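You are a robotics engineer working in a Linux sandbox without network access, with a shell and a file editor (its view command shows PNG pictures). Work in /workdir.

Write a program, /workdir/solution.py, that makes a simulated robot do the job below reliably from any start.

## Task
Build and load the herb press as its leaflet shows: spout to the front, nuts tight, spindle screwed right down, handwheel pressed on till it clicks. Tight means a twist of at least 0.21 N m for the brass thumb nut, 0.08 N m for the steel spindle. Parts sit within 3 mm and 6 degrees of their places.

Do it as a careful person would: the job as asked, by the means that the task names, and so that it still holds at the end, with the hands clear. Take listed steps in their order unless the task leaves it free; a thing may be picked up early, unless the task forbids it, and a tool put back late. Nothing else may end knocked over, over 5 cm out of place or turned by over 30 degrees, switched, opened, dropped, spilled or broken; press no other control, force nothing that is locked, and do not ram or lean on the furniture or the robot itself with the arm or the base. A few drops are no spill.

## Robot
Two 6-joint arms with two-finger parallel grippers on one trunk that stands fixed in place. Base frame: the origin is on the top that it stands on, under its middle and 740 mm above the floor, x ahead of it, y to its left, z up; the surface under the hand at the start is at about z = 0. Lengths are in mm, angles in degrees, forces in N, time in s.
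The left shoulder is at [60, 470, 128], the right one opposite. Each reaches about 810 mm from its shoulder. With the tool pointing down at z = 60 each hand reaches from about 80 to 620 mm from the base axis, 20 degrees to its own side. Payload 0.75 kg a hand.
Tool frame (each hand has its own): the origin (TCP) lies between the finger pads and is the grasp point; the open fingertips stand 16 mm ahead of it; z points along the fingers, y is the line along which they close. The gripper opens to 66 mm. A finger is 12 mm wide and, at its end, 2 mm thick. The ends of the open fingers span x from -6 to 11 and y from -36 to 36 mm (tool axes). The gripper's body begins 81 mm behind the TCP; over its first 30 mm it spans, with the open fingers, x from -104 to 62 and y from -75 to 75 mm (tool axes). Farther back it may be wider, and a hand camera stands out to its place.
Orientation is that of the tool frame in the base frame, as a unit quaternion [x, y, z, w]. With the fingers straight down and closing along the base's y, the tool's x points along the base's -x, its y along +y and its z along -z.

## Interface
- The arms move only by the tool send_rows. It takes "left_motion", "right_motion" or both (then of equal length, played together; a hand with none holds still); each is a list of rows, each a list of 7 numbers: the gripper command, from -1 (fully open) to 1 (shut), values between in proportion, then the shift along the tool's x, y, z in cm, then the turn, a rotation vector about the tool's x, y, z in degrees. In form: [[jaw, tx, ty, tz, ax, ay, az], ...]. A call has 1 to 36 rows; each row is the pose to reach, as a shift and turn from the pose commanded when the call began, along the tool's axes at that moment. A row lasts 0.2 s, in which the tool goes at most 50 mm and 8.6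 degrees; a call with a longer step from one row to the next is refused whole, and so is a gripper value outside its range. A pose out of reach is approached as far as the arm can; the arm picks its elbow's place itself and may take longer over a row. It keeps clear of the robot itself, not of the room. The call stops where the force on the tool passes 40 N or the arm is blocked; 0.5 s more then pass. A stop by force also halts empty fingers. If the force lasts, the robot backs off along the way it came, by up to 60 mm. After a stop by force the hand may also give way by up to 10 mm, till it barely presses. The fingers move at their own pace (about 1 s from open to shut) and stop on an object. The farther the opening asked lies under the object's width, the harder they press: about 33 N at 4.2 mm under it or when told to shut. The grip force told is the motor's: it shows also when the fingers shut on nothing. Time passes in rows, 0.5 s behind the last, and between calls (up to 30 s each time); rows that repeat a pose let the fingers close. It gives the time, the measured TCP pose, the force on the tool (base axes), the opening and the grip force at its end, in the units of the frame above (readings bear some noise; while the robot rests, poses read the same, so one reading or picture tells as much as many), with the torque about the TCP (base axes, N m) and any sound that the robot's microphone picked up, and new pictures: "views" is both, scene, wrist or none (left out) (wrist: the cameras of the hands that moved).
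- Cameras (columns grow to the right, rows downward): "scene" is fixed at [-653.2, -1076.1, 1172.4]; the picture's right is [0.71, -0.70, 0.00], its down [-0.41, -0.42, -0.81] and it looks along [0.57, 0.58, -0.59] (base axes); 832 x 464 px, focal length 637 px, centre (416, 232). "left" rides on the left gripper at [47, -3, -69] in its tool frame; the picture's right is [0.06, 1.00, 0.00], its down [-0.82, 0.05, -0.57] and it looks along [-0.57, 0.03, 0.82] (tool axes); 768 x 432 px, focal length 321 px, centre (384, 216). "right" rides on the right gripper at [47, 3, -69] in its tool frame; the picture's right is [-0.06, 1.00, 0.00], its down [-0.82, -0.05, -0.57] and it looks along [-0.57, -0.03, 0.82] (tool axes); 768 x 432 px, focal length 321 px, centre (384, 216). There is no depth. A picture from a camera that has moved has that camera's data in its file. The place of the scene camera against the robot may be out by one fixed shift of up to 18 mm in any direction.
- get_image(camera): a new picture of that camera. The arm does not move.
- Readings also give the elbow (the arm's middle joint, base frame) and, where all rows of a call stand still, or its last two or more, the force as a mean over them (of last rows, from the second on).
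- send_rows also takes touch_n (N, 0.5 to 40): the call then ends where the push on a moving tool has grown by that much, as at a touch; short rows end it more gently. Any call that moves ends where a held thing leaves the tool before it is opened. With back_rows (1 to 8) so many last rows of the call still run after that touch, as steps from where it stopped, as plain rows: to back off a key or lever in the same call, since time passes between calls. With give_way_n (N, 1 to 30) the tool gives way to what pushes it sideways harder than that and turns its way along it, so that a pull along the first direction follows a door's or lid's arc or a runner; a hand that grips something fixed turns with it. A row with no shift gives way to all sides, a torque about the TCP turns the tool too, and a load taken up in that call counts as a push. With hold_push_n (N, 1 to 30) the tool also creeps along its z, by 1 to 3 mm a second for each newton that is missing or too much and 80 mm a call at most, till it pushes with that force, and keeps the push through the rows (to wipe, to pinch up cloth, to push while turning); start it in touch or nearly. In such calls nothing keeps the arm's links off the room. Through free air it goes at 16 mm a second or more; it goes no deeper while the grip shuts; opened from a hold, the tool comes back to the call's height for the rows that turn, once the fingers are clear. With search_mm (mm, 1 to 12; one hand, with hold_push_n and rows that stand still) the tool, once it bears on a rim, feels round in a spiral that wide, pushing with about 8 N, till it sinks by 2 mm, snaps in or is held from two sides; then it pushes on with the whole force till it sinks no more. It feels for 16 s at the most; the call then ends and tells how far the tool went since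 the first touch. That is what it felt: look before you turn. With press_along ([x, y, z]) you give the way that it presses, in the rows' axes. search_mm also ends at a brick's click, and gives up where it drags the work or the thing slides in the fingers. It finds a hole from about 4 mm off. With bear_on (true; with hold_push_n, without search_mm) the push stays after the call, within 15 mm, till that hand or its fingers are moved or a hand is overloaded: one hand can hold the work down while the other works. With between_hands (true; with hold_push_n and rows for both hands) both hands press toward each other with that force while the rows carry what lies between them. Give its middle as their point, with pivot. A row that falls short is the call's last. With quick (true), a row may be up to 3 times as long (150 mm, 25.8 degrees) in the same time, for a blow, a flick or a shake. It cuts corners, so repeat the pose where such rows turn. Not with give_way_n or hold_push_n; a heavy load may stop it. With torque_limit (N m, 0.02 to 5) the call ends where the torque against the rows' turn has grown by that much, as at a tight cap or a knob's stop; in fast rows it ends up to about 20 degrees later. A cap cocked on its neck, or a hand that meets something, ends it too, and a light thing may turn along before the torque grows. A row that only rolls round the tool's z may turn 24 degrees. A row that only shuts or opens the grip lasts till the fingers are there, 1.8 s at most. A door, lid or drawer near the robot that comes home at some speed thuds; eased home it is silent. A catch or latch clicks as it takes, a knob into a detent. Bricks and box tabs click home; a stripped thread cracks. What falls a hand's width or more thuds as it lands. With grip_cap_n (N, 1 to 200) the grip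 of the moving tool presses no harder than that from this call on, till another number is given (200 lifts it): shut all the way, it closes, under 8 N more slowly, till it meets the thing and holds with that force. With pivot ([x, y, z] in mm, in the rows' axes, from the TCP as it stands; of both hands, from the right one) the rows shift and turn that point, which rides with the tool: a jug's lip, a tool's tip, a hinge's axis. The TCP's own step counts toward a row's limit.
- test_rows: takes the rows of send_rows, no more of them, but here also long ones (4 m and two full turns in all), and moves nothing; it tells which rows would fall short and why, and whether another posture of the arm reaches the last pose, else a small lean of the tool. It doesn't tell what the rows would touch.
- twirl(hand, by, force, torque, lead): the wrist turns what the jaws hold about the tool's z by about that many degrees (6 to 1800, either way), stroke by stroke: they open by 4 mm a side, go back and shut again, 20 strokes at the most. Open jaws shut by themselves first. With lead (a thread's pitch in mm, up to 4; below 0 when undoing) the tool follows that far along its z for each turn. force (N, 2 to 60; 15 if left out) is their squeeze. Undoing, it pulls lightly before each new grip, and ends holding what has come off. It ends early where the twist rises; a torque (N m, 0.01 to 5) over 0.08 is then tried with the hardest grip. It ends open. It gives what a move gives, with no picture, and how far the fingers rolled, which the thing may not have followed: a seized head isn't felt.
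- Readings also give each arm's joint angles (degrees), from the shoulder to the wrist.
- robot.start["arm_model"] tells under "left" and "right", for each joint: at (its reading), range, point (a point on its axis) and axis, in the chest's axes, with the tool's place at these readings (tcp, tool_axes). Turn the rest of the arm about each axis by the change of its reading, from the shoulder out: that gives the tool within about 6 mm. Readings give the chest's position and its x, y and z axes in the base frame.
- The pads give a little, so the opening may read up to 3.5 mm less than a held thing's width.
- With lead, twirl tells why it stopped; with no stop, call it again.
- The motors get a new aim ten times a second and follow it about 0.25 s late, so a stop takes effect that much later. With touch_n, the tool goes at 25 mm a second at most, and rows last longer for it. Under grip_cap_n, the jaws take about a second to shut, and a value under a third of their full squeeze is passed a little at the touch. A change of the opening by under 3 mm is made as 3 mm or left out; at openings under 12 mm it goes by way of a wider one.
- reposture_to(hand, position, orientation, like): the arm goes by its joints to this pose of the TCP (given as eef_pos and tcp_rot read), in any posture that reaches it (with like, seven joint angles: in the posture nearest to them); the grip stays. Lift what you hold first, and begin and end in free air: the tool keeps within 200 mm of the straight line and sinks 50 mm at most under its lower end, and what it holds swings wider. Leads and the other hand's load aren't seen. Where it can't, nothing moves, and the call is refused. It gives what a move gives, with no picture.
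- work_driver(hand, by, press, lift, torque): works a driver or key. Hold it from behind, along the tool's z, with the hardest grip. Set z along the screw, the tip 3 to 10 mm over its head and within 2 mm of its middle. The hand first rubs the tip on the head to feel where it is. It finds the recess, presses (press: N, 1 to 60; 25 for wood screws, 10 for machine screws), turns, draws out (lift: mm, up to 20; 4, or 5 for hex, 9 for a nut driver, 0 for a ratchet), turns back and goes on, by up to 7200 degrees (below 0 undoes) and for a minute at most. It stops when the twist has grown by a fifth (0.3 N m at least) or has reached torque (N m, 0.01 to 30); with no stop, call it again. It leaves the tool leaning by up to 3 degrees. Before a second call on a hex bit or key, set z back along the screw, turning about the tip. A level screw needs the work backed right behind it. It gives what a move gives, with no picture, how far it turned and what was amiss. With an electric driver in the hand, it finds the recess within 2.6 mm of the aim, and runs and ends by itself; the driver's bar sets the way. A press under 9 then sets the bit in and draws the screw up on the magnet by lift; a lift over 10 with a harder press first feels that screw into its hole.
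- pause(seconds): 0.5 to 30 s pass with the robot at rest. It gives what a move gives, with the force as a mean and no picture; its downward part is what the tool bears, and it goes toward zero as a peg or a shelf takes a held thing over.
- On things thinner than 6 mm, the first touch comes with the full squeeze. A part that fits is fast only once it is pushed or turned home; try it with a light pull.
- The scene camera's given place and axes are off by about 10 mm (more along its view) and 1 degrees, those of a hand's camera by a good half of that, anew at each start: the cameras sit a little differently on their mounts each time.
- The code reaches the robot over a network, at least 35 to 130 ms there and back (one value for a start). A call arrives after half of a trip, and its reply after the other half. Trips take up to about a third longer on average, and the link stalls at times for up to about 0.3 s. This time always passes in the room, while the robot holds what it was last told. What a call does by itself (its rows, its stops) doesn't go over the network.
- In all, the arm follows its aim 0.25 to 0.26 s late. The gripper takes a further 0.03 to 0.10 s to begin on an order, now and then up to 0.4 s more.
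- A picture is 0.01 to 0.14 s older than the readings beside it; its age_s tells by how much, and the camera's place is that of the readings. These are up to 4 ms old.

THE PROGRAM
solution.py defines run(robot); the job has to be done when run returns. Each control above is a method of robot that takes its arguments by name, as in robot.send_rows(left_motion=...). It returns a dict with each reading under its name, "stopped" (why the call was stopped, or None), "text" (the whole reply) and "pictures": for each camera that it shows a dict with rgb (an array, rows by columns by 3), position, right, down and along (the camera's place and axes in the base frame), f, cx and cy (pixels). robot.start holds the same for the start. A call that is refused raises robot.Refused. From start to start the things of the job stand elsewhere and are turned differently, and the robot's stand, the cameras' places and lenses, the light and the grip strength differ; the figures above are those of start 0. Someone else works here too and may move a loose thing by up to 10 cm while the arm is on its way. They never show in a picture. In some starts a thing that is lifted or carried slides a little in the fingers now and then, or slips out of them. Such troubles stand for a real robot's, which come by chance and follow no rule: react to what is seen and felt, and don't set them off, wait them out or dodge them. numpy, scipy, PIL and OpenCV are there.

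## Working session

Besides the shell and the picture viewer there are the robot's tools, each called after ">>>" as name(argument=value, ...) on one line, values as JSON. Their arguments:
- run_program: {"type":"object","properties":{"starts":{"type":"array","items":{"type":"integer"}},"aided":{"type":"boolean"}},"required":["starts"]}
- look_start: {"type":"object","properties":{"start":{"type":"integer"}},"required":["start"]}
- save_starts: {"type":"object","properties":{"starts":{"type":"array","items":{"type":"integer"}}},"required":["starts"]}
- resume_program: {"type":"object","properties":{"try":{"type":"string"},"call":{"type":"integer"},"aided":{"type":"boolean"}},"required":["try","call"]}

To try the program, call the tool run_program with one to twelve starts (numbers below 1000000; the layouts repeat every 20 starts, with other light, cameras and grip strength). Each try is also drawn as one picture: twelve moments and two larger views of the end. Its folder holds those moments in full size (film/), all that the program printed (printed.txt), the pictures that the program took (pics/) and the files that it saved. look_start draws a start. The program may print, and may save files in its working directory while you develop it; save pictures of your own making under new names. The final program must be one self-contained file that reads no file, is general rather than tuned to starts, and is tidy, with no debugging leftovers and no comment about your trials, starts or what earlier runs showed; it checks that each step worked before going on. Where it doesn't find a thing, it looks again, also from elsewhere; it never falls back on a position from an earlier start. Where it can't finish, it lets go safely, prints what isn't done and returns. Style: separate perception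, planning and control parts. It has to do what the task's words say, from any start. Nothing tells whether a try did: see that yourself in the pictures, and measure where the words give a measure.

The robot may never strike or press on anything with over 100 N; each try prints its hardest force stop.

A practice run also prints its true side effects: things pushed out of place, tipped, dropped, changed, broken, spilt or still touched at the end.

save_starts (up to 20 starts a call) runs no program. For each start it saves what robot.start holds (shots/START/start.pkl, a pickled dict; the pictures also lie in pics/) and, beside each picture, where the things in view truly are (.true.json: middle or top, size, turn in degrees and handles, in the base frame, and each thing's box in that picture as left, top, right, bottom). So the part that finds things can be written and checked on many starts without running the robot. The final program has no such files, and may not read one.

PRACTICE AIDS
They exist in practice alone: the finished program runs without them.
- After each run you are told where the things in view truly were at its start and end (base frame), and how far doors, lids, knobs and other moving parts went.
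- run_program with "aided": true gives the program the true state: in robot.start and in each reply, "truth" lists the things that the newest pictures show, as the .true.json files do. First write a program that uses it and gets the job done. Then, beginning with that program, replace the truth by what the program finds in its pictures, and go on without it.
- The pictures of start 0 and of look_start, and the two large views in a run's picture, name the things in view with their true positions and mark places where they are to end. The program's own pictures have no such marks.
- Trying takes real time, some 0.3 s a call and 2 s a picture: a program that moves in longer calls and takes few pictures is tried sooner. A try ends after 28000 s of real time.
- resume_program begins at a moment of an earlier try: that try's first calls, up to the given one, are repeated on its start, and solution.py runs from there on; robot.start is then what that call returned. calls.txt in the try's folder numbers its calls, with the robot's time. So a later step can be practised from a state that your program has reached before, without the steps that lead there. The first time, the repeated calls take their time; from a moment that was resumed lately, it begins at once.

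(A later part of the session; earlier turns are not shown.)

```bash
cd /workdir && cat src/c1_edges.py src/c2_calibration.py
```

```text
# ======================================================================================
# Perception: fitting shapes to the edges in a picture
# ======================================================================================

class View:
    """A picture with the pose of its camera (x right, y down, z along the view)."""

    def __init__(self, picture, pose, blockers=()):
        self.rgb = np.ascontiguousarray(picture["rgb"], np.uint8)
        self.focal = float(picture["f"])
        self.centre = np.array([picture["cx"], picture["cy"]]) - 0.5
        self.pose = pose
        self.blockers = list(blockers)
        self._slopes = {}

    @property
    def eye(self):
        return self.pose[:3, 3]

    def project(self, points):
        local = (np.asarray(points, float) - self.eye) @ self.pose[:3, :3]
        depth = np.maximum(local[..., 2], 1e-3)
        return self.centre + self.focal * local[..., :2] / depth[..., None], depth

    def rays(self, pixels):
        flat = (np.asarray(pixels, float) - self.centre) / self.focal
        return np.concatenate([flat, np.ones(flat.shape[:-1] + (1,))], axis=-1) @ self.pose[:3, :3].T

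    def on_level(self, pixels, z):
        """Where the rays through these pixels meet the level plane at height z."""
        rays = self.rays(pixels)
        return self.eye + rays * ((z - self.eye[2]) / np.minimum(rays[..., 2:], -1e-3))

    def within(self, pixels, margin=3):
        size = np.array(self.rgb.shape[1::-1])
        return np.all((pixels > margin) & (pixels < size - 1 - margin), axis=-1)

    def sees(self, points, blockers=()):
        """Which points lie in the picture with nothing known in front of them."""
        pixels, depth = self.project(points)
        seen = self.within(pixels) & (depth > 15)
        for body in (*self.blockers, *blockers):
            seen[seen] = ~body.crossed(self.eye, points[seen] - self.eye, 0.99, 1.0)
        return seen

    def colours(self, pixels):
        return sample(self.rgb, pixels).astype(float)

    def slopes(self, blur):
        """Colour gradients along x and y, as a share of the brightness nearby."""
        if blur not in self._slopes:
            smooth = cv2.GaussianBlur(self.rgb.astype(np.float32), (0, 0), blur)
            level = cv2.GaussianBlur(smooth.mean(axis=2), (0, 0), 7)[..., None] + 40
            gain = max(blur, 1.0) / (8 * level)
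            self._slopes[blur] = (cv2.Sobel(smooth, -1, 1, 0) * gain, cv2.Sobel(smooth, -1, 0, 1) * gain)
        return self._slopes[blur]

    def contrast(self, pixels, normals, tints, blur):
        """Edge strength, 0 to 1, across each sample's normal at each of its trial pixels."""
        gx, gy = (sample(slope, pixels) for slope in self.slopes(blur))
        nx, ny = (normals[:, i, None, None].astype(np.float32) for i in (0, 1))
        across, along = gx * nx + gy * ny, gy * nx - gx * ny
        plain = np.sqrt((across ** 2).sum(axis=2)) * 0.7
        tinted = -(across * tints[:, None, :].astype(np.float32)).sum(axis=2)
        strength = np.where(tints.any(axis=1)[:, None], tinted, plain)
        strength = np.maximum(strength - 0.35 * np.sqrt((along ** 2).sum(axis=2)) - 0.004, 0)
        return strength / (strength + 0.04)


def sample(image, pixels):
    flat = np.clip(pixels, -1, 4000).astype(np.float32).reshape(-1, 2)
    rows = np.pad(flat, ((0, 256 - len(flat) % 256), (0, 0))).reshape(-1, 256, 2)
    values = cv2.remap(image, rows, None, cv2.INTER_LINEAR, borderMode=cv2.BORDER_REPLICATE)
    return values.reshape(-1, 3)[:len(flat)].reshape(np.shape(pixels)[:-1] + (3,))


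@dataclass
class Outline:
    """The edge samples of some bodies that a view should show."""
    points: np.ndarray
    pixels: np.ndarray
    normals: np.ndarray
    tints: np.ndarray
    index: np.ndarray
    total: int

    def __len__(self):
        return len(self.points)


def outline(view, bodies, blockers=(), margin=1.0):
    """Finds the visible edge samples; those on a tinted silhouette get outward normals."""
    eye, columns, total = view.eye, [], 0
    for body in bodies:
        points, tangents, straight = body.shape.edges(carry(inverse(body.pose), eye))
        points, tangents = carry(body.pose, points), tangents @ body.pose[:3, :3].T
        index = total + np.arange(len(points))
        total += len(points)
        pixels, depth = view.project(points)
        rays = points - eye
        lengths = np.linalg.norm(rays, axis=1)
        sideways = np.cross(rays / lengths[:, None], tangents)
        keep = view.within(pixels) & (depth > 15) & (np.linalg.norm(sideways, axis=1) > 0.15)
        for other in bodies:
            keep &= ~other.crossed(eye, rays, 1 - 1.5 / lengths, -0.25 if other is body else 0.1)
        for other in (*view.blockers, *blockers):
            keep &= ~other.crossed(eye, rays, 1 - 1.5 / lengths, margin)
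        points, pixels, rays, index, straight = (a[keep] for a in (points, pixels, rays, index, straight))
        sideways = unit(sideways[keep])
        sign = np.zeros(len(points))
        if body.shape.tint.any() or body.shape.soft:
            for side in (-1, 1):
                sign -= side * body.crossed(eye, rays + 0.9 * side * sideways, np.inf)
        step = view.project(points + tangents[keep] * 0.1)[0] - pixels
        normals = unit(np.c_[-step[:, 1], step[:, 0]])
        outward = view.project(points + 0.1 * sideways * np.where(sign < 0, -1, 1)[:, None])[0] - pixels
        normals *= np.where((normals * outward).sum(axis=1) < 0, -1, 1)[:, None]
        tints, shown = np.outer((sign != 0) & straight, body.shape.tint), (sign != 0) | (not body.shape.soft)
        columns.append([a[shown] for a in (points, pixels, normals, tints, index)])
    return Outline(*(np.concatenate(column) for column in zip(*columns)), total)


def pixel_jacobian(view, points, pivot):
    """How the pixels of points move with a small twist of them about the pivot."""
    local = (points - view.eye) @ view.pose[:3, :3]
    axes = view.pose[:3, :3].T
    by_shift = axes[None, :2] - local[:, :2, None] / local[:, 2, None, None] * axes[None, 2:]
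    by_shift = by_shift * (view.focal / local[:, 2, None, None])
    return np.concatenate([by_shift, np.cross((points - pivot)[:, None, :], by_shift)], axis=2)


def edge_candidates(view, edges, reach, blur):
    """Offsets along each normal at which the picture has an edge, and their strengths."""
    step = 0.5 if reach < 6 else 1.0
    offsets = np.arange(-reach - step, reach + 1.5 * step, step)
    trial = edges.pixels[:, None] + offsets[None, :, None] * edges.normals[:, None]
    profile = view.contrast(trial, edges.normals, edges.tints, blur)
    before, here, after = profile[:, :-2], profile[:, 1:-1], profile[:, 2:]
    peak = (here > before) & (here >= after)
    fraction = 0.5 * (after - before) / np.maximum(2 * here - before - after, 1e-6)
    return offsets[1:-1] + step * np.where(peak, fraction, 0), np.where(peak, here, 0)


@dataclass
class Fit:
    """The motion that lays bodies onto a picture, and how well the picture bears it out.

    score counts all edges alike; balanced gives as much weight to those in the direction that matches worst.
    """
    motion: np.ndarray
    information: np.ndarray
    score: float
    balanced: float
    seen: float
    count: int


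NO_FIT = Fit(np.eye(4), np.zeros((6, 6)), 0.0, 0.0, 0.0, 0)


def best_slides(view, edges, pivot, cov, count):
    """Twists that slide the whole outline to where it meets most edges, best first."""
    mean = pixel_jacobian(view, edges.points, pivot).mean(axis=0)
    play = mean @ cov @ mean.T
    reach = np.minimum(2.8 * np.sqrt(np.diag(play)), 90)
    if reach.max() < 2.5:
        return [np.zeros(6)]
    step, blur = (1.0, 0.8) if reach.max() < 12 else (2.0, 1.5) if reach.max() < 50 else (3.0, 2.2)
    xs, ys = (step * np.arange(-np.ceil(r / step), np.ceil(r / step) + 1) for r in reach)
    slides = np.stack(np.meshgrid(xs, ys), axis=-1)
    flat = slides.reshape(-1, 2)
    some = slice(None, None, len(edges) // 160 + 1)
    trial = edges.pixels[some, None] + flat[None]
    score = view.contrast(trial, edges.normals[some], edges.tints[some], blur).mean(axis=0)
    score = score * np.exp(-0.02 * np.einsum("ni,ij,nj->n", flat, np.linalg.inv(play), flat))
    score = score.reshape(slides.shape[:2])
    peaks = np.argwhere((score == ndimage.maximum_filter(score, 5)) & (score >= 0.7 * score.max()))
    peaks = sorted(map(tuple, peaks), key=lambda p: -score[p])[:count]
    return [cov @ mean.T @ np.linalg.solve(play, slides[p]) for p in peaks]


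def refine(view, bodies, pivot, cov, twist, blockers, widths, size_doubt):
    """Draws an outline onto the edges near it, looking less and less far around.

    A seventh unknown lets the outline swell, so that an error of size isn't taken for one of distance.
    """
    prior, swell = np.linalg.inv(linalg.block_diag(cov, size_doubt ** 2)), 0.0
    for width in widths:
        move = motion(twist, pivot)
        edges = outline(view, [body.moved(move) for body in bodies], blockers)
        if len(edges) < 8:
            return NO_FIT
        offsets, strengths = edge_candidates(view, edges, np.ceil(2.5 * width + 1), 0.8 if width < 3 else 1.5)
        rows = np.einsum("ni,nij->nj", edges.normals, pixel_jacobian(view, edges.points, pivot + twist[:3]))
        rows = np.c_[rows, (rows[:, :3] * (edges.points - edges.points.mean(axis=0))).sum(axis=1)]
        change = np.r_[np.zeros(6), swell]
        for _ in range(4):
            miss = offsets - (rows @ change)[:, None]
            share = strengths ** 2 * np.exp(-0.5 * (miss / width) ** 2)
            weight = share.sum(axis=1) / (share.sum(axis=1) + 0.12)
            aim = (share * offsets).sum(axis=1) / (share.sum(axis=1) + 1e-9)
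            weighted = rows.T * (weight / max(width, 1.3) ** 2)
            information = weighted @ rows
            change = np.linalg.solve(information + prior, weighted @ aim - prior @ np.r_[twist, 0])
        twist, swell = np.r_[twist[:3] + change[:3], rot_log(rot_exp(change[3:6]) @ rot_exp(twist[3:]))], change[6]
    support = (strengths * np.exp(-0.5 * (miss / (width + 0.3)) ** 2)).max(axis=1)
    worst = linalg.eigvalsh(edges.normals.T * support @ edges.normals, edges.normals.T @ edges.normals + 0.1 * np.eye(2))[0]
    likely = np.exp(-0.004 * np.r_[twist, swell] @ prior @ np.r_[twist, swell])
    return Fit(motion(twist, pivot), information[:6, :6], likely * support.mean(), likely * (support.mean() + worst) / 2,
               len(edges) / edges.total, len(edges))


def fit_bodies(view, bodies, pivot, cov, blockers=(), width=2.5, tries=3, size_doubt=1e-5):
    """Fits bodies that move as one; cov tells how far they may shift and turn about the pivot."""
    edges = outline(view, bodies, blockers)
    if len(edges) < 8:
        return NO_FIT
    finest = 0.8 + bodies[0].shape.ripple * view.focal / view.project(edges.points)[1].mean()
    widths = [max(w, finest) for w in (9, 6, 4, 2.5, 1.6, 1.1, 0.8) if w <= width]
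    fits = [refine(view, bodies, pivot, cov, start, blockers, widths, size_doubt)
            for start in best_slides(view, edges, pivot, cov, tries)]
    return max(fits, key=lambda fit: fit.score * min(fit.count / len(edges), 1) ** 0.5, default=NO_FIT)


# ======================================================================================
# Perception: where a hand truly is
# ======================================================================================

class Calibration:
    """Learns from sightings of the press where a tool truly is at given joint readings.

    Its parameters are the joints' offsets, the sag of four joints under the hand's weight,
    a shift of the whole arm and a displacement of the tool. What they leave unexplained is
    kept as a local correction that fades with the change of posture and with age.
    """

    PRIOR = np.r_[np.array([1.2, 1.0, 1.0, 2.8, 2.0, 2.8]) * DEG, np.full(4, 0.5 * DEG),
                  12, 12, 1.0, 0.35, 0.35, 0.6, 0.15 * DEG, 0.15 * DEG]
    LOCAL_JOINTS = np.array([0.04, 0.06, 0.06, 0.1, 0.1, 0.1]) * DEG
    LOCAL_REACH, MEMORY = 0.3, 36

    def __init__(self, linkage):
        self.linkage = linkage
        self.values = np.zeros(len(self.PRIOR))
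        self.sightings = []
        self._weights, self._inverse, self._slopes, self._local = np.zeros(0), np.zeros((0, 0)), [], []

    def _levers(self, q):
        pose, points, axes = self.linkage.chain(q)
        torques = np.cross(UP, pose[:3, 3] - 100 * pose[:3, 2] - points[1:5])
        return (torques * axes[1:5]).sum(axis=1) / 300

    def _offsets(self, q):
        return self.values[:6] + np.r_[0, self.values[6:10] * self._levers(q), 0]

    def _tool(self):
        return frame(self.values[13:16], rot_exp([*self.values[16:18], 0]))

    def _modelled(self, q):
        return shifted(self.linkage.forward(q + self._offsets(q)) @ self._tool(), self.values[10:13])

    def _slope(self, q):
        """The tool's twist for a change of each parameter."""
        joints, axes = self.linkage.jacobian(q), self.linkage.forward(q)[:3, :3]
        tool = np.block([[axes, np.zeros((3, 2))], [np.zeros((3, 3)), axes[:, :2]]])
        return np.hstack([joints, joints[:, 1:5] * self._levers(q), np.eye(6)[:, :3], tool])

    def _local_root(self, q):
        return np.hstack([self.linkage.jacobian(q) * self.LOCAL_JOINTS, 0.25 * np.eye(6)[:, :3]])

    def _local_link(self, q, age):
        """The covariance of the local correction at q with that at each sighting."""
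        postures = np.array([sighting[0] for sighting in self.sightings])
        ages = np.arange(len(postures))[::-1]
        near = np.exp(-0.5 * ((postures - q) ** 2).sum(axis=1) / self.LOCAL_REACH ** 2 - np.abs(ages - age) / 12)
        return (self._local_root(q) @ np.vstack(self._local).T) * np.repeat(near, 6)

    def _correction(self, q):
        return self._local_link(q, 0) @ self._weights if self.sightings else np.zeros(6)

    def pose(self, q):
        return displaced(self._modelled(q), self._correction(q))

    def rough_joints(self, pose):
        """The joint readings for a true pose, to within a few millimetres."""
        return self.linkage.solve(shifted(pose, -self.values[10:13])) - self.values[:6]

    def slack(self, pose):
        """What an arm has to spare at a pose: the least of degrees in a joint and of mm in reach."""
        q, linkage = self.rough_joints(pose), self.linkage
        reach = np.linalg.norm(linkage.wrist(pose) - self.values[10:13] - linkage.shoulder)
        joints = np.minimum(q - linkage.LOW, linkage.HIGH - q) / DEG * [3, 1, 1, 1, 1, 1] - 5
        return min(joints.min(), linkage.REACH - reach)

    def reachable(self, pose, point=(0, 0, 0)):
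        """The pose, leant if need be about a point that rides with the tool."""
        pose = shifted(pose, -self.values[10:13])
        return shifted(self.linkage.leant(pose, carry(pose, point)), self.values[10:13])

    def posture(self, pose):
        """The joint readings that bring the tool nearest to a pose."""
        return np.clip(self.joints(self.reachable(pose)), self.linkage.LOW, self.linkage.HIGH)

    def joints(self, pose):
        """The joint readings at which the tool truly has this pose."""
        q = self.rough_joints(pose)
        for _ in range(2):
            plain = shifted(displaced(pose, -self._correction(q)), -self.values[10:13]) @ inverse(self._tool())
            q = self.linkage.solve(plain) - self._offsets(q)
        return q

    def doubt(self, q):
        """The covariance of the tool's pose at these readings."""
        slope, root = self._slope(q) * self.PRIOR, self._local_root(q)
        cov = slope @ slope.T + root @ root.T
        if self.sightings:
            link = slope @ self._slopes.T + self._local_link(q, 0)
            cov = cov - link @ self._inverse @ link.T
        return cov + spread(0.3, 0.08)

    def add(self, q, pose, information):
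        """Takes in a sighting: the tool's true pose at readings q, and how well it was seen."""
        noise = np.linalg.inv(0.1 * information + np.linalg.inv(spread(100, 30))) + spread(0.12, 0.05)
        self.sightings.append((q, pose, noise))
        if len(self.sightings) > self.MEMORY:
            del self.sightings[self.MEMORY // 3]
        self._solve()

    def _solve(self):
        postures, poses, noises = zip(*self.sightings)
        self._slopes = np.vstack([self._slope(q) * self.PRIOR for q in postures])
        self._local = [self._local_root(q) for q in postures]
        local = np.vstack([self._local_link(q, len(postures) - 1 - i) for i, q in enumerate(postures)])
        self._inverse = np.linalg.inv(self._slopes @ self._slopes.T + local + linalg.block_diag(*noises))
        for _ in range(3):
            misses = np.concatenate([twist_between(self._modelled(q), pose) for q, pose in zip(postures, poses)])
            self._weights = self._inverse @ (misses + self._slopes @ (self.values / self.PRIOR))
            self.values = self.PRIOR * (self._slopes.T @ self._weights)

    def move_world(self, shift):
        """Follows a shift of the frame in which the sightings were given."""
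        self.sightings = [(q, shifted(pose, shift), noise) for q, pose, noise in self.sightings]
        if self.sightings:
            self._solve()


class Camera:
    """A hand's camera: how it sits on the hand, where that hand is, and how it shows the table's wood."""

    def __init__(self, side, linkage):
        self.side, self.mount = side, camera_mount(side)
        self.calibration = Calibration(linkage)
        self.wood = np.zeros(3)

    def learn_mount(self, shots):
        """Finds the camera's place on the hand from where it sees the fingers."""
        nominal, twists = camera_mount(self.side), []
        for shot in shots:
            view = View(shot.picture, nominal)
            fit = fit_bodies(view, [Body(finger_shape(round(shot.gap, 1)))], view.eye, spread(4, 0.4), width=9)
            twists.append((fit.score, twist_between(nominal, inverse(fit.motion) @ nominal)))
        best = max(score for score, _ in twists)
        self.mount = displaced(nominal, np.median([twist for score, twist in twists if score >= 0.9 * best], axis=0))


class Shot(View):
    """A picture from a hand's camera, placed by the joint readings that go with it."""

    def __init__(self, picture, camera, q, gap):
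        super().__init__(picture, None)
        self.picture, self.camera, self.q, self.gap = picture, camera, q, gap
        self.update()

    def update(self):
        """Places the shot anew by what the calibration has learnt."""
        self.tool = self.camera.calibration.pose(self.q)
        self.pose = self.tool @ self.camera.mount
        self.blockers = [Body(finger_shape(round(self.gap)), self.tool)]

    def doubt(self, point):
        """The covariance, about a point, of the scene's pose as this shot places it."""
        lever = np.eye(6)
        lever[:3, 3:] = np.cross(point - self.tool[:3, 3], np.eye(3))
        return lever @ self.camera.calibration.doubt(self.q) @ lever.T

    def tones(self, points):
        """Redness, blueness and brightness at these points, as logarithms against the table's wood."""
        red, green, blue = np.moveaxis(np.log(self.colours(self.project(points)[0]) + 6), -1, 0)
        return np.stack([red - green, blue - green, green], axis=-1) - self.camera.wood
```

```bash
cd /workdir && cat src/c3_finding.py src/c4_scene.py
```

```text
# ======================================================================================
# Perception: finding the press, the parts and the bare table
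# ======================================================================================

TABLE_LOW, TABLE_HIGH = np.array([0.0, -600.0]), np.array([760.0, 600.0])


def level_grid(low, high, step, z):
    xs, ys = (np.arange(a, b, step) for a, b in zip(low, high))
    return np.stack(np.broadcast_arrays(xs[:, None], ys[None, :], float(z)), axis=-1)


def likeness(tones, ranges):
    """How well colours match these ranges, from 0 to 1."""
    low, high = np.transpose(ranges)
    excess = np.maximum(np.maximum(low - tones, tones - high), 0) / [0.045, 0.055, 0.12]
    return np.exp(-0.5 * (excess ** 2).sum(axis=-1))


def edge_field(image):
    """The edges of an image as complex numbers: strength from 0 to 1, at twice their angle."""
    slope = cv2.Sobel(image, -1, 1, 0) + 1j * cv2.Sobel(image, -1, 0, 1)
    doubled = (slope ** 2).reshape(*image.shape[:2], -1).sum(axis=2)
    return doubled / (np.abs(doubled) + 0.35)


def level_maps(shots, points, ranges):
    """Lays the shots onto a level grid; gives their mean likeness to a colour, and their mean edges."""
    colour, edges, count = (np.zeros(points.shape[:2], kind) for kind in (float, complex, float))
    for shot in shots:
        seen = shot.sees(points)
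        if seen.any():
            window = ndimage.find_objects(seen.astype(int))[0]
            tones = shot.tones(points[window])
            weight = ndimage.binary_erosion(seen[window]) * 1e5 / ((points[window] - shot.eye) ** 2).sum(axis=2)
            colour[window] += weight * likeness(tones, ranges)
            edges[window] += weight * edge_field(tones * [2, 2, 1])
            count[window] += weight
    return colour / np.maximum(count, 0.3), edges / np.maximum(count, 0.3)


def correlate(image, kernel):
    return cv2.filter2D(image.astype(np.float32), -1, kernel.astype(np.float32), borderType=cv2.BORDER_CONSTANT)


def learn_wood(camera, shots):
    """Takes the commonest colour on the table's plane as that of its wood."""
    camera.wood = np.zeros(3)
    points = level_grid((100, -400), (500, 400), 10, 0).reshape(-1, 3)
    tones = np.vstack([shot.tones(points[shot.sees(points)]) for shot in shots])
    for _ in range(3):
        camera.wood = np.median(tones, axis=0)
        tones = tones[np.linalg.norm((tones - camera.wood) * [1, 1, 0.3], axis=1) < 0.2]


def blue_plate(shots):
    """The rough pose of the base, from where the shots show most blue; None if there is too little."""
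    points = level_grid(TABLE_LOW, TABLE_HIGH, 4, PLATE_TOP)
    blue, _ = level_maps(shots, points, DEEP_BLUE)
    plate, found = np.pad(np.ones((29, 47)), ((14, 14), (5, 5))) / (29 * 47), []
    for yaw in range(-40, 41, 5):
        share = correlate(blue, ndimage.rotate(plate, yaw, reshape=False, order=1))
        cell = np.unravel_index(share.argmax(), share.shape)
        found.append((share[cell] - 0.002 * abs(yaw), frame(points[cell] * [1, 1, 0], rot_z(yaw * DEG))))
    share, pose = max(found, key=lambda item: item[0])
    return pose if share > 0.45 else None


def base_bodies(pose):
    return [Body(shape, pose) for shape in BASE_SHAPES]


def sight_base(shot, base, blockers=()):
    """Teaches a hand where it is from the base in its picture; tells whether the base was seen."""
    calibration, tcp = shot.camera.calibration, shot.tool[:3, 3]
    width = 9 if len(calibration.sightings) < 3 else 4
    fit = fit_bodies(shot, base_bodies(base), tcp, 2 * shot.doubt(tcp), blockers, width, tries=4)
    if fit.score < (0.42 if fit.count >= 70 else 0.55) or fit.count < 35:
        return False
    calibration.add(shot.q, inverse(fit.motion) @ shot.tool, fit.information)
    shot.update()
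    return True


def calibrate(camera, shots, rough, base):
    """Calibrates a hand from its shots of the base, which it has seen at about the rough pose."""
    shots = sorted(shots, key=lambda shot: -len(outline(shot, base_bodies(rough))))
    fits = [fit_bodies(shot, base_bodies(rough), rough[:3, 3], spread(9, 3), width=9, tries=4) for shot in shots[:3]]
    fit, first = max(zip(fits, shots), key=lambda pair: pair[0].score * pair[0].count ** 0.25)
    if fit.score < 0.38:
        return False
    camera.calibration.add(first.q, base @ inverse(fit.motion @ rough) @ first.tool, np.linalg.inv(spread(0.5, 0.2)))
    for shot in shots:
        shot.update()
        sight_base(shot, base)
    return len(camera.calibration.sightings) > 2


@functools.lru_cache(maxsize=None)
def stencils(kind, tilt, step):
    """For each way that a part may face: its yaw and the kernels that match its patch and its rim from above."""
    found, fine = [], 3
    for yaw in np.arange(0, 1 if kind.round and tilt < 0.1 else 360, 7.5) * DEG:
        body = Body(kind.shape, frame(rotation=rot_z(yaw) @ rot_y(tilt)))
        half = int(np.abs(body.cloud[:, :2]).max() / step) + 6
        reach = (half + (fine - 1) / (2 * fine)) * step
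        cells = level_grid((-reach, -reach), (reach + 0.1, reach + 0.1), step / fine, 0)
        covered = body.crossed(1e5 * UP, cells.reshape(-1, 3) - 1e5 * UP, 2.0).reshape(cells.shape[:2])
        inside = cv2.resize(ndimage.binary_fill_holes(covered) * 1.0, (2 * half + 1,) * 2, interpolation=cv2.INTER_AREA)
        around = ndimage.binary_dilation(inside > 0, iterations=3) & (inside == 0)
        rim = edge_field(0.2 * inside)
        found.append((yaw, inside / inside.sum() - 0.5 * around / around.sum(), rim / np.abs(rim).sum()))
    return found


def proposals(shots, kind, rest, low, high, count, step=2.5):
    """Poses, resting as given, at which the shots show a patch of the kind's colour and outline."""
    tilt = round(tilt_of(rest), 3)
    points = level_grid(low, high, step, rest[2, 3] + (kind.face if tilt < 0.1 else 4))
    colour, edges = level_maps(shots, points, kind.tone)
    best, yaws = np.zeros((2, *colour.shape))
    for yaw, patch, rim in stencils(kind, tilt, step):
        match = np.maximum(correlate(edges.real, rim.real) + correlate(edges.imag, rim.imag), 0)
        score = match * np.maximum(correlate(colour, patch) + 0.15, 0)
        best, yaws = np.maximum(score, best), np.where(score > best, yaw, yaws)
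    peaks = np.argwhere((best == ndimage.maximum_filter(best, 9)) & (best > max(0.02, 0.3 * best.max())))
    peaks = sorted(map(tuple, peaks), key=lambda cell: -best[cell])[:count]
    return [frame(points[cell] * [1, 1, 0], rot_z(yaws[cell])) @ rest for cell in peaks]


def face_likeness(shot, thing, blockers=()):
    """How well the colour where the thing shows matches its kind; None if too little of it is in view."""
    cloud, upright = thing.kind.shape.cloud, tilt_of(thing.pose) < 0.3
    points = cloud[cloud[:, 2] > thing.kind.face - 10] if upright else cloud
    points = carry(thing.pose, points * [0.85, 0.85, 1])
    points = points[shot.sees(points, blockers)]
    return likeness(shot.tones(points), thing.kind.tone).mean() if len(points) > 8 else None


def bare_around(shot, thing, blockers):
    """How much of what a shot shows around a thing is wood, as it is around a loose part."""
    outward = (carry(thing.pose, thing.kind.shape.corners) - thing.middle) * [1, 1, 0]
    points = thing.middle * [1, 1, 0] + outward + 14 * unit(outward)
    tones = shot.tones(points[shot.sees(points, [*blockers, thing.body])])
    return np.max([likeness(tones, wood) for wood in (WOOD, SHADED_WOOD, DARK_WOOD)], axis=0).mean() if len(tones) else 1


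def confirm(shots, kind, pose, blockers):
    """Fits a proposed pose in the shots that show it best; gives a score and the thing."""
    thing = Thing(kind, pose)
    plain = kind.round and tilt_of(pose) < 0.1
    shown = [(len(outline(shot, [thing.body], blockers)) / np.linalg.norm(thing.middle - shot.eye) ** 0.5, k)
             for k, shot in enumerate(shots) if shot.within(shot.project(thing.middle)[0], -40)]
    scores, twists = [], []
    for size, k in sorted(shown, reverse=True)[:3]:
        cov = spread((2.5, 2.5, 1.2), (0.3, 0.3, 0.1 if plain else 6)) + shots[k].doubt(thing.middle)
        fit = fit_bodies(shots[k], [thing.body], thing.middle, cov, blockers, 4, 2, size_doubt=0.01)
        colour = face_likeness(shots[k], Thing(kind, fit.motion @ pose), blockers)
        if size > 0.5 * max(shown)[0] and fit.count > 20 and colour is not None:
            doubts = 0.3 + 1.4 * colour, 0.5 + 0.7 * bare_around(shots[k], thing, blockers), fit.seen / 0.3
            scores.append(fit.balanced * np.minimum(doubts, 1).prod())
            twists.append(twist_between(pose, fit.motion @ pose))
    if not scores:
        return 0.0, thing
    twist = np.average(twists, axis=0, weights=np.power(scores, 4) + 1e-9) * [1, 1, 0, 0, 0, not plain]
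    return np.mean(scores), Thing(kind, displaced(pose, twist))


def find_things(shots, kind, count, rests, known, low=TABLE_LOW, high=TABLE_HIGH):
    """The best matches of a kind that leave room for the known bodies, as (score, thing)."""
    found = []
    for rest in rests:
        for pose in proposals(shots, kind, rest, low, high, count + 4):
            if not any(body.distance(carry(pose, [(0, 0, kind.face - 2)]))[0] < 0 for body in known):
                found.append(confirm(shots, kind, pose, known))
    chosen = []
    for score, thing in sorted(found, key=lambda item: -item[0]):
        if score > 0.3 and all(np.linalg.norm(thing.middle - other.middle) > 1.6 * kind.radius for _, other in chosen):
            chosen.append((score, thing))
    return chosen[:count]


class TableMap:
    """Where the table is bare, and how high whatever else stands on it may be."""

    STEP, CLUTTER_HEIGHT, BLOCK_HEIGHT, LEAFLET_SLOPE, LEAFLETS_FROM = 6.0, 85.0, 42.0, 1.45, 450.0

    def __init__(self, shots, known):
        self.points = level_grid(TABLE_LOW, TABLE_HIGH, self.STEP, 0)
        bare, board, seen = np.zeros((3, *self.points.shape[:2]), bool)
        for shot in shots:
            visible = shot.sees(self.points, known)
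            for cells, tone, z in ((bare, WOOD, 0), (board, DARK_WOOD, BOARD_TOP)):
                alike = ndimage.uniform_filter(likeness(shot.tones(self.points + z * UP), tone), 2) > 0.5
                cells |= ndimage.binary_opening(alike & visible, np.ones((3, 3)))
            seen |= visible
        beside = cKDTree(np.vstack([body.cloud[:, :2] for body in known])).query(self.points[..., :2])[0]
        board = ndimage.binary_dilation(ndimage.binary_closing(board, iterations=3)) & ~bare
        labels, _ = ndimage.label(ndimage.binary_closing(bare | (beside < 16)))
        clear = labels == np.bincount(labels[labels > 0]).argmax()
        self.room = ndimage.distance_transform_edt(clear & ~board) * self.STEP
        behind = np.cumsum(clear[::-1], axis=0)[::-1] == 0
        run = np.clip(np.cumsum(behind, axis=0) * self.STEP, 0, np.maximum(self.points[..., 0] - self.LEAFLETS_FROM, 0))
        clutter = ndimage.binary_opening(~clear & ~board & (seen | (run > 0)))
        self.height = np.maximum(clutter * np.clip(self.LEAFLET_SLOPE * run, self.CLUTTER_HEIGHT, 280),
                                 board * np.where(beside < 36, BOARD_TOP, self.BLOCK_HEIGHT))
        self.cloud = self._outer_points()

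    def _outer_points(self):
        height = self.height[::2, ::2]
        lowest = ndimage.minimum_filter(height, 3)
        return np.array([(x, y, z) for (x, y, _), low, high in
                         zip(self.points[::2, ::2][height > 0], lowest[height > 0], height[height > 0])
                         for z in np.arange(high, low - 1e-3, -14)]).reshape(-1, 3)

    def room_at(self, point):
        """The distance from a point to the nearest place that isn't plain table."""
        cell = np.round((point[:2] - TABLE_LOW) / self.STEP).astype(int)
        return self.room[tuple(np.clip(cell, 0, np.array(self.room.shape) - 1))]
# ======================================================================================
# Perception: keeping track of the scene
# ======================================================================================

class Trouble(Exception):
    """A step did not work."""


class Lost(Trouble):
    """A thing is not where it was believed to be."""

    def __init__(self, thing, why):
        super().__init__(f"the {thing.kind.name} {why}")
        thing.lost = True


class Scene:
    """All that is known of the table: the base, the parts and the rest."""

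    def __init__(self, base):
        self.base = base
        self.things, self.fitted = [], []
        self.table = None

    def bodies(self, without=None):
        return base_bodies(self.base) + [thing.body for thing in self.things if thing is not without and not thing.lost]

    def blockers(self, shot, point, without=None):
        """The known bodies that are near enough to the line of sight to hide what is around a point."""
        line = np.linspace(shot.eye, point, 12)
        return [body for body in self.bodies(without) if body.distance(line).min() < 130]

    def loose(self, kind):
        return [thing for thing in self.things if thing.kind is kind and thing not in self.fitted]

    def in_press(self, kind):
        return [thing for thing in self.fitted if thing.kind is kind][-1]

    def sight(self, shot):
        """Lets a hand take its bearings from the base, if its shot shows enough of it."""
        around = [thing.body for thing in self.things
                  if not thing.lost and np.linalg.norm(thing.middle - self.base[:3, 3]) < 330]
        return sight_base(shot, self.base, around)

    def locate(self, shot, thing, shift, turn):
        """Fits a thing that may be off by so many mm and degrees; gives its pose, or None if it isn't there."""
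        blockers = self.blockers(shot, thing.middle, thing)
        cov = spread(shift, np.multiply(turn, 1 if thing.kind.tilt_shows else (0.2, 0.2, 1))) + shot.doubt(thing.middle)
        fit = fit_bodies(shot, [thing.body], thing.middle, cov, blockers, width=6, size_doubt=0.01)
        seen = Thing(thing.kind, fit.motion @ thing.pose)
        colour = face_likeness(shot, seen, blockers)
        enough = 0.33 if colour is None else np.interp(colour, (0, 0.35), (0.37, 0.24))
        return seen.pose if fit.score > enough and fit.count > 25 else None

    def shows_inside(self, shot, thing):
        """Whether a shot into the cylinder shows this thing's colour uppermost."""
        points = Tube(16, thing.kind.face, thing.kind.face + 0.1).surface(3) + thing.pose[:3, 3]
        points = points[shot.sees(points, self.blockers(shot, thing.middle, thing))]
        if len(points) < 25:
            return False
        tones = shot.tones(points)
        hues = {kind: likeness(tones, (*kind.tone[:2], (-9, 9))).mean() for kind in (SIEVE, BAG, DIVIDER)}
        return max(hues, key=hues.get) is thing.kind


class Hold:
    """A thing in a hand; grip is its pose in the tool frame."""

    FIRM, SLID = spread((0.8, 0.3, 0.7), (0.5, 1.2, 1.5)), spread((3, 0.4, 4), (0.7, 5, 2))

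    def __init__(self, thing, grasp, tool):
        self.thing, self.grasp, self.origin = thing, grasp, thing.pose
        planned = inverse(grasp.pose)
        pinch = carry(planned, grasp.pinch)
        actual = inverse(tool) @ thing.pose
        twist = np.r_[carry(actual, grasp.pinch) - pinch, twist_between(planned, actual)[3:]]
        self.grip = motion(twist * [1, 0, 1, 0, 1, 0], pinch) @ planned

    @property
    def foot(self):
        """The middle of the thing's underside, in the tool frame."""
        return self.grip[:3, 3]

    def tool_for(self, pose):
        return pose @ inverse(self.grip)

    def _fits(self, shot):
        """The fits of the thing to a shot, if it sits as expected and if it has slid."""
        pose = shot.tool @ self.grip
        axes = linalg.block_diag(*[shot.tool[:3, :3]] * 2) * np.repeat([1, 1 if self.thing.kind.tilt_shows else 0.05], 3)
        pinch = carry(pose, self.grasp.pinch)
        spin = 2 * DEG * np.r_[np.cross(pose[:3, 2], pinch - pose[:3, 3]), pose[:3, 2]] * (not self.thing.kind.round)
        return [fit_bodies(shot, [Body(self.thing.kind.shape, pose)], pinch,
                           axes @ cov @ axes.T + np.outer(spin, spin), width=width, size_doubt=0.006)
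                for cov, width in ((self.FIRM, 2.5), (self.SLID, 9))]

    def measure(self, shot):
        """Sees how the thing sits between the fingers; tells whether it could be made out."""
        firm, slid = self._fits(shot)
        fit = slid if slid.score > firm.score + 0.08 else firm
        if fit.score > 0.25:
            self.grip = inverse(shot.tool) @ fit.motion @ shot.tool @ self.grip
        self.thing.pose = shot.tool @ self.grip
        return fit.score > 0.25

    def seems_to_have_slid(self, shot):
        firm, slid = self._fits(shot)
        return slid.score > 1.35 * firm.score


def first_scene(sweeps):
    """Makes sense of the first shots, which are given as (camera, its shots) for each hand."""
    roughs = []
    for camera, shots in sweeps:
        camera.learn_mount(shots[:5])
        for shot in shots:
            shot.update()
        learn_wood(camera, shots)
        roughs.append(blue_plate(shots))
    found = [pose for pose in roughs if pose is not None]
    if not found:
        raise Trouble("the base of the press was not found")
    base = displaced(found[0], twist_between(found[0], found[-1]) / 2)
    for (camera, shots), rough in zip(sweeps, roughs):
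        if not calibrate(camera, shots, base if rough is None else rough, base):
            raise Trouble(f"the {camera.side} hand can't make out the base of the press")
    shift = -np.mean([camera.calibration.values[10:13] for camera, _ in sweeps], axis=0) * [1, 1, 0]
    scene, every = Scene(shifted(base, shift)), []
    for camera, shots in sweeps:
        camera.calibration.move_world(shift)
        every += shots
    for shot in every:
        shot.update()
    for kind, count in Counter(KIT).items():
        rests = [frame(kind.level * UP), *kind.tipped * (kind is SPINDLE)]
        found = [thing for _, thing in find_things(every, kind, count, rests, scene.bodies())]
        scene.things += found + [Thing(kind, scene.base, lost=True) for _ in range(count - len(found))]
    scene.table = TableMap(every, scene.bodies())
    return scene
```

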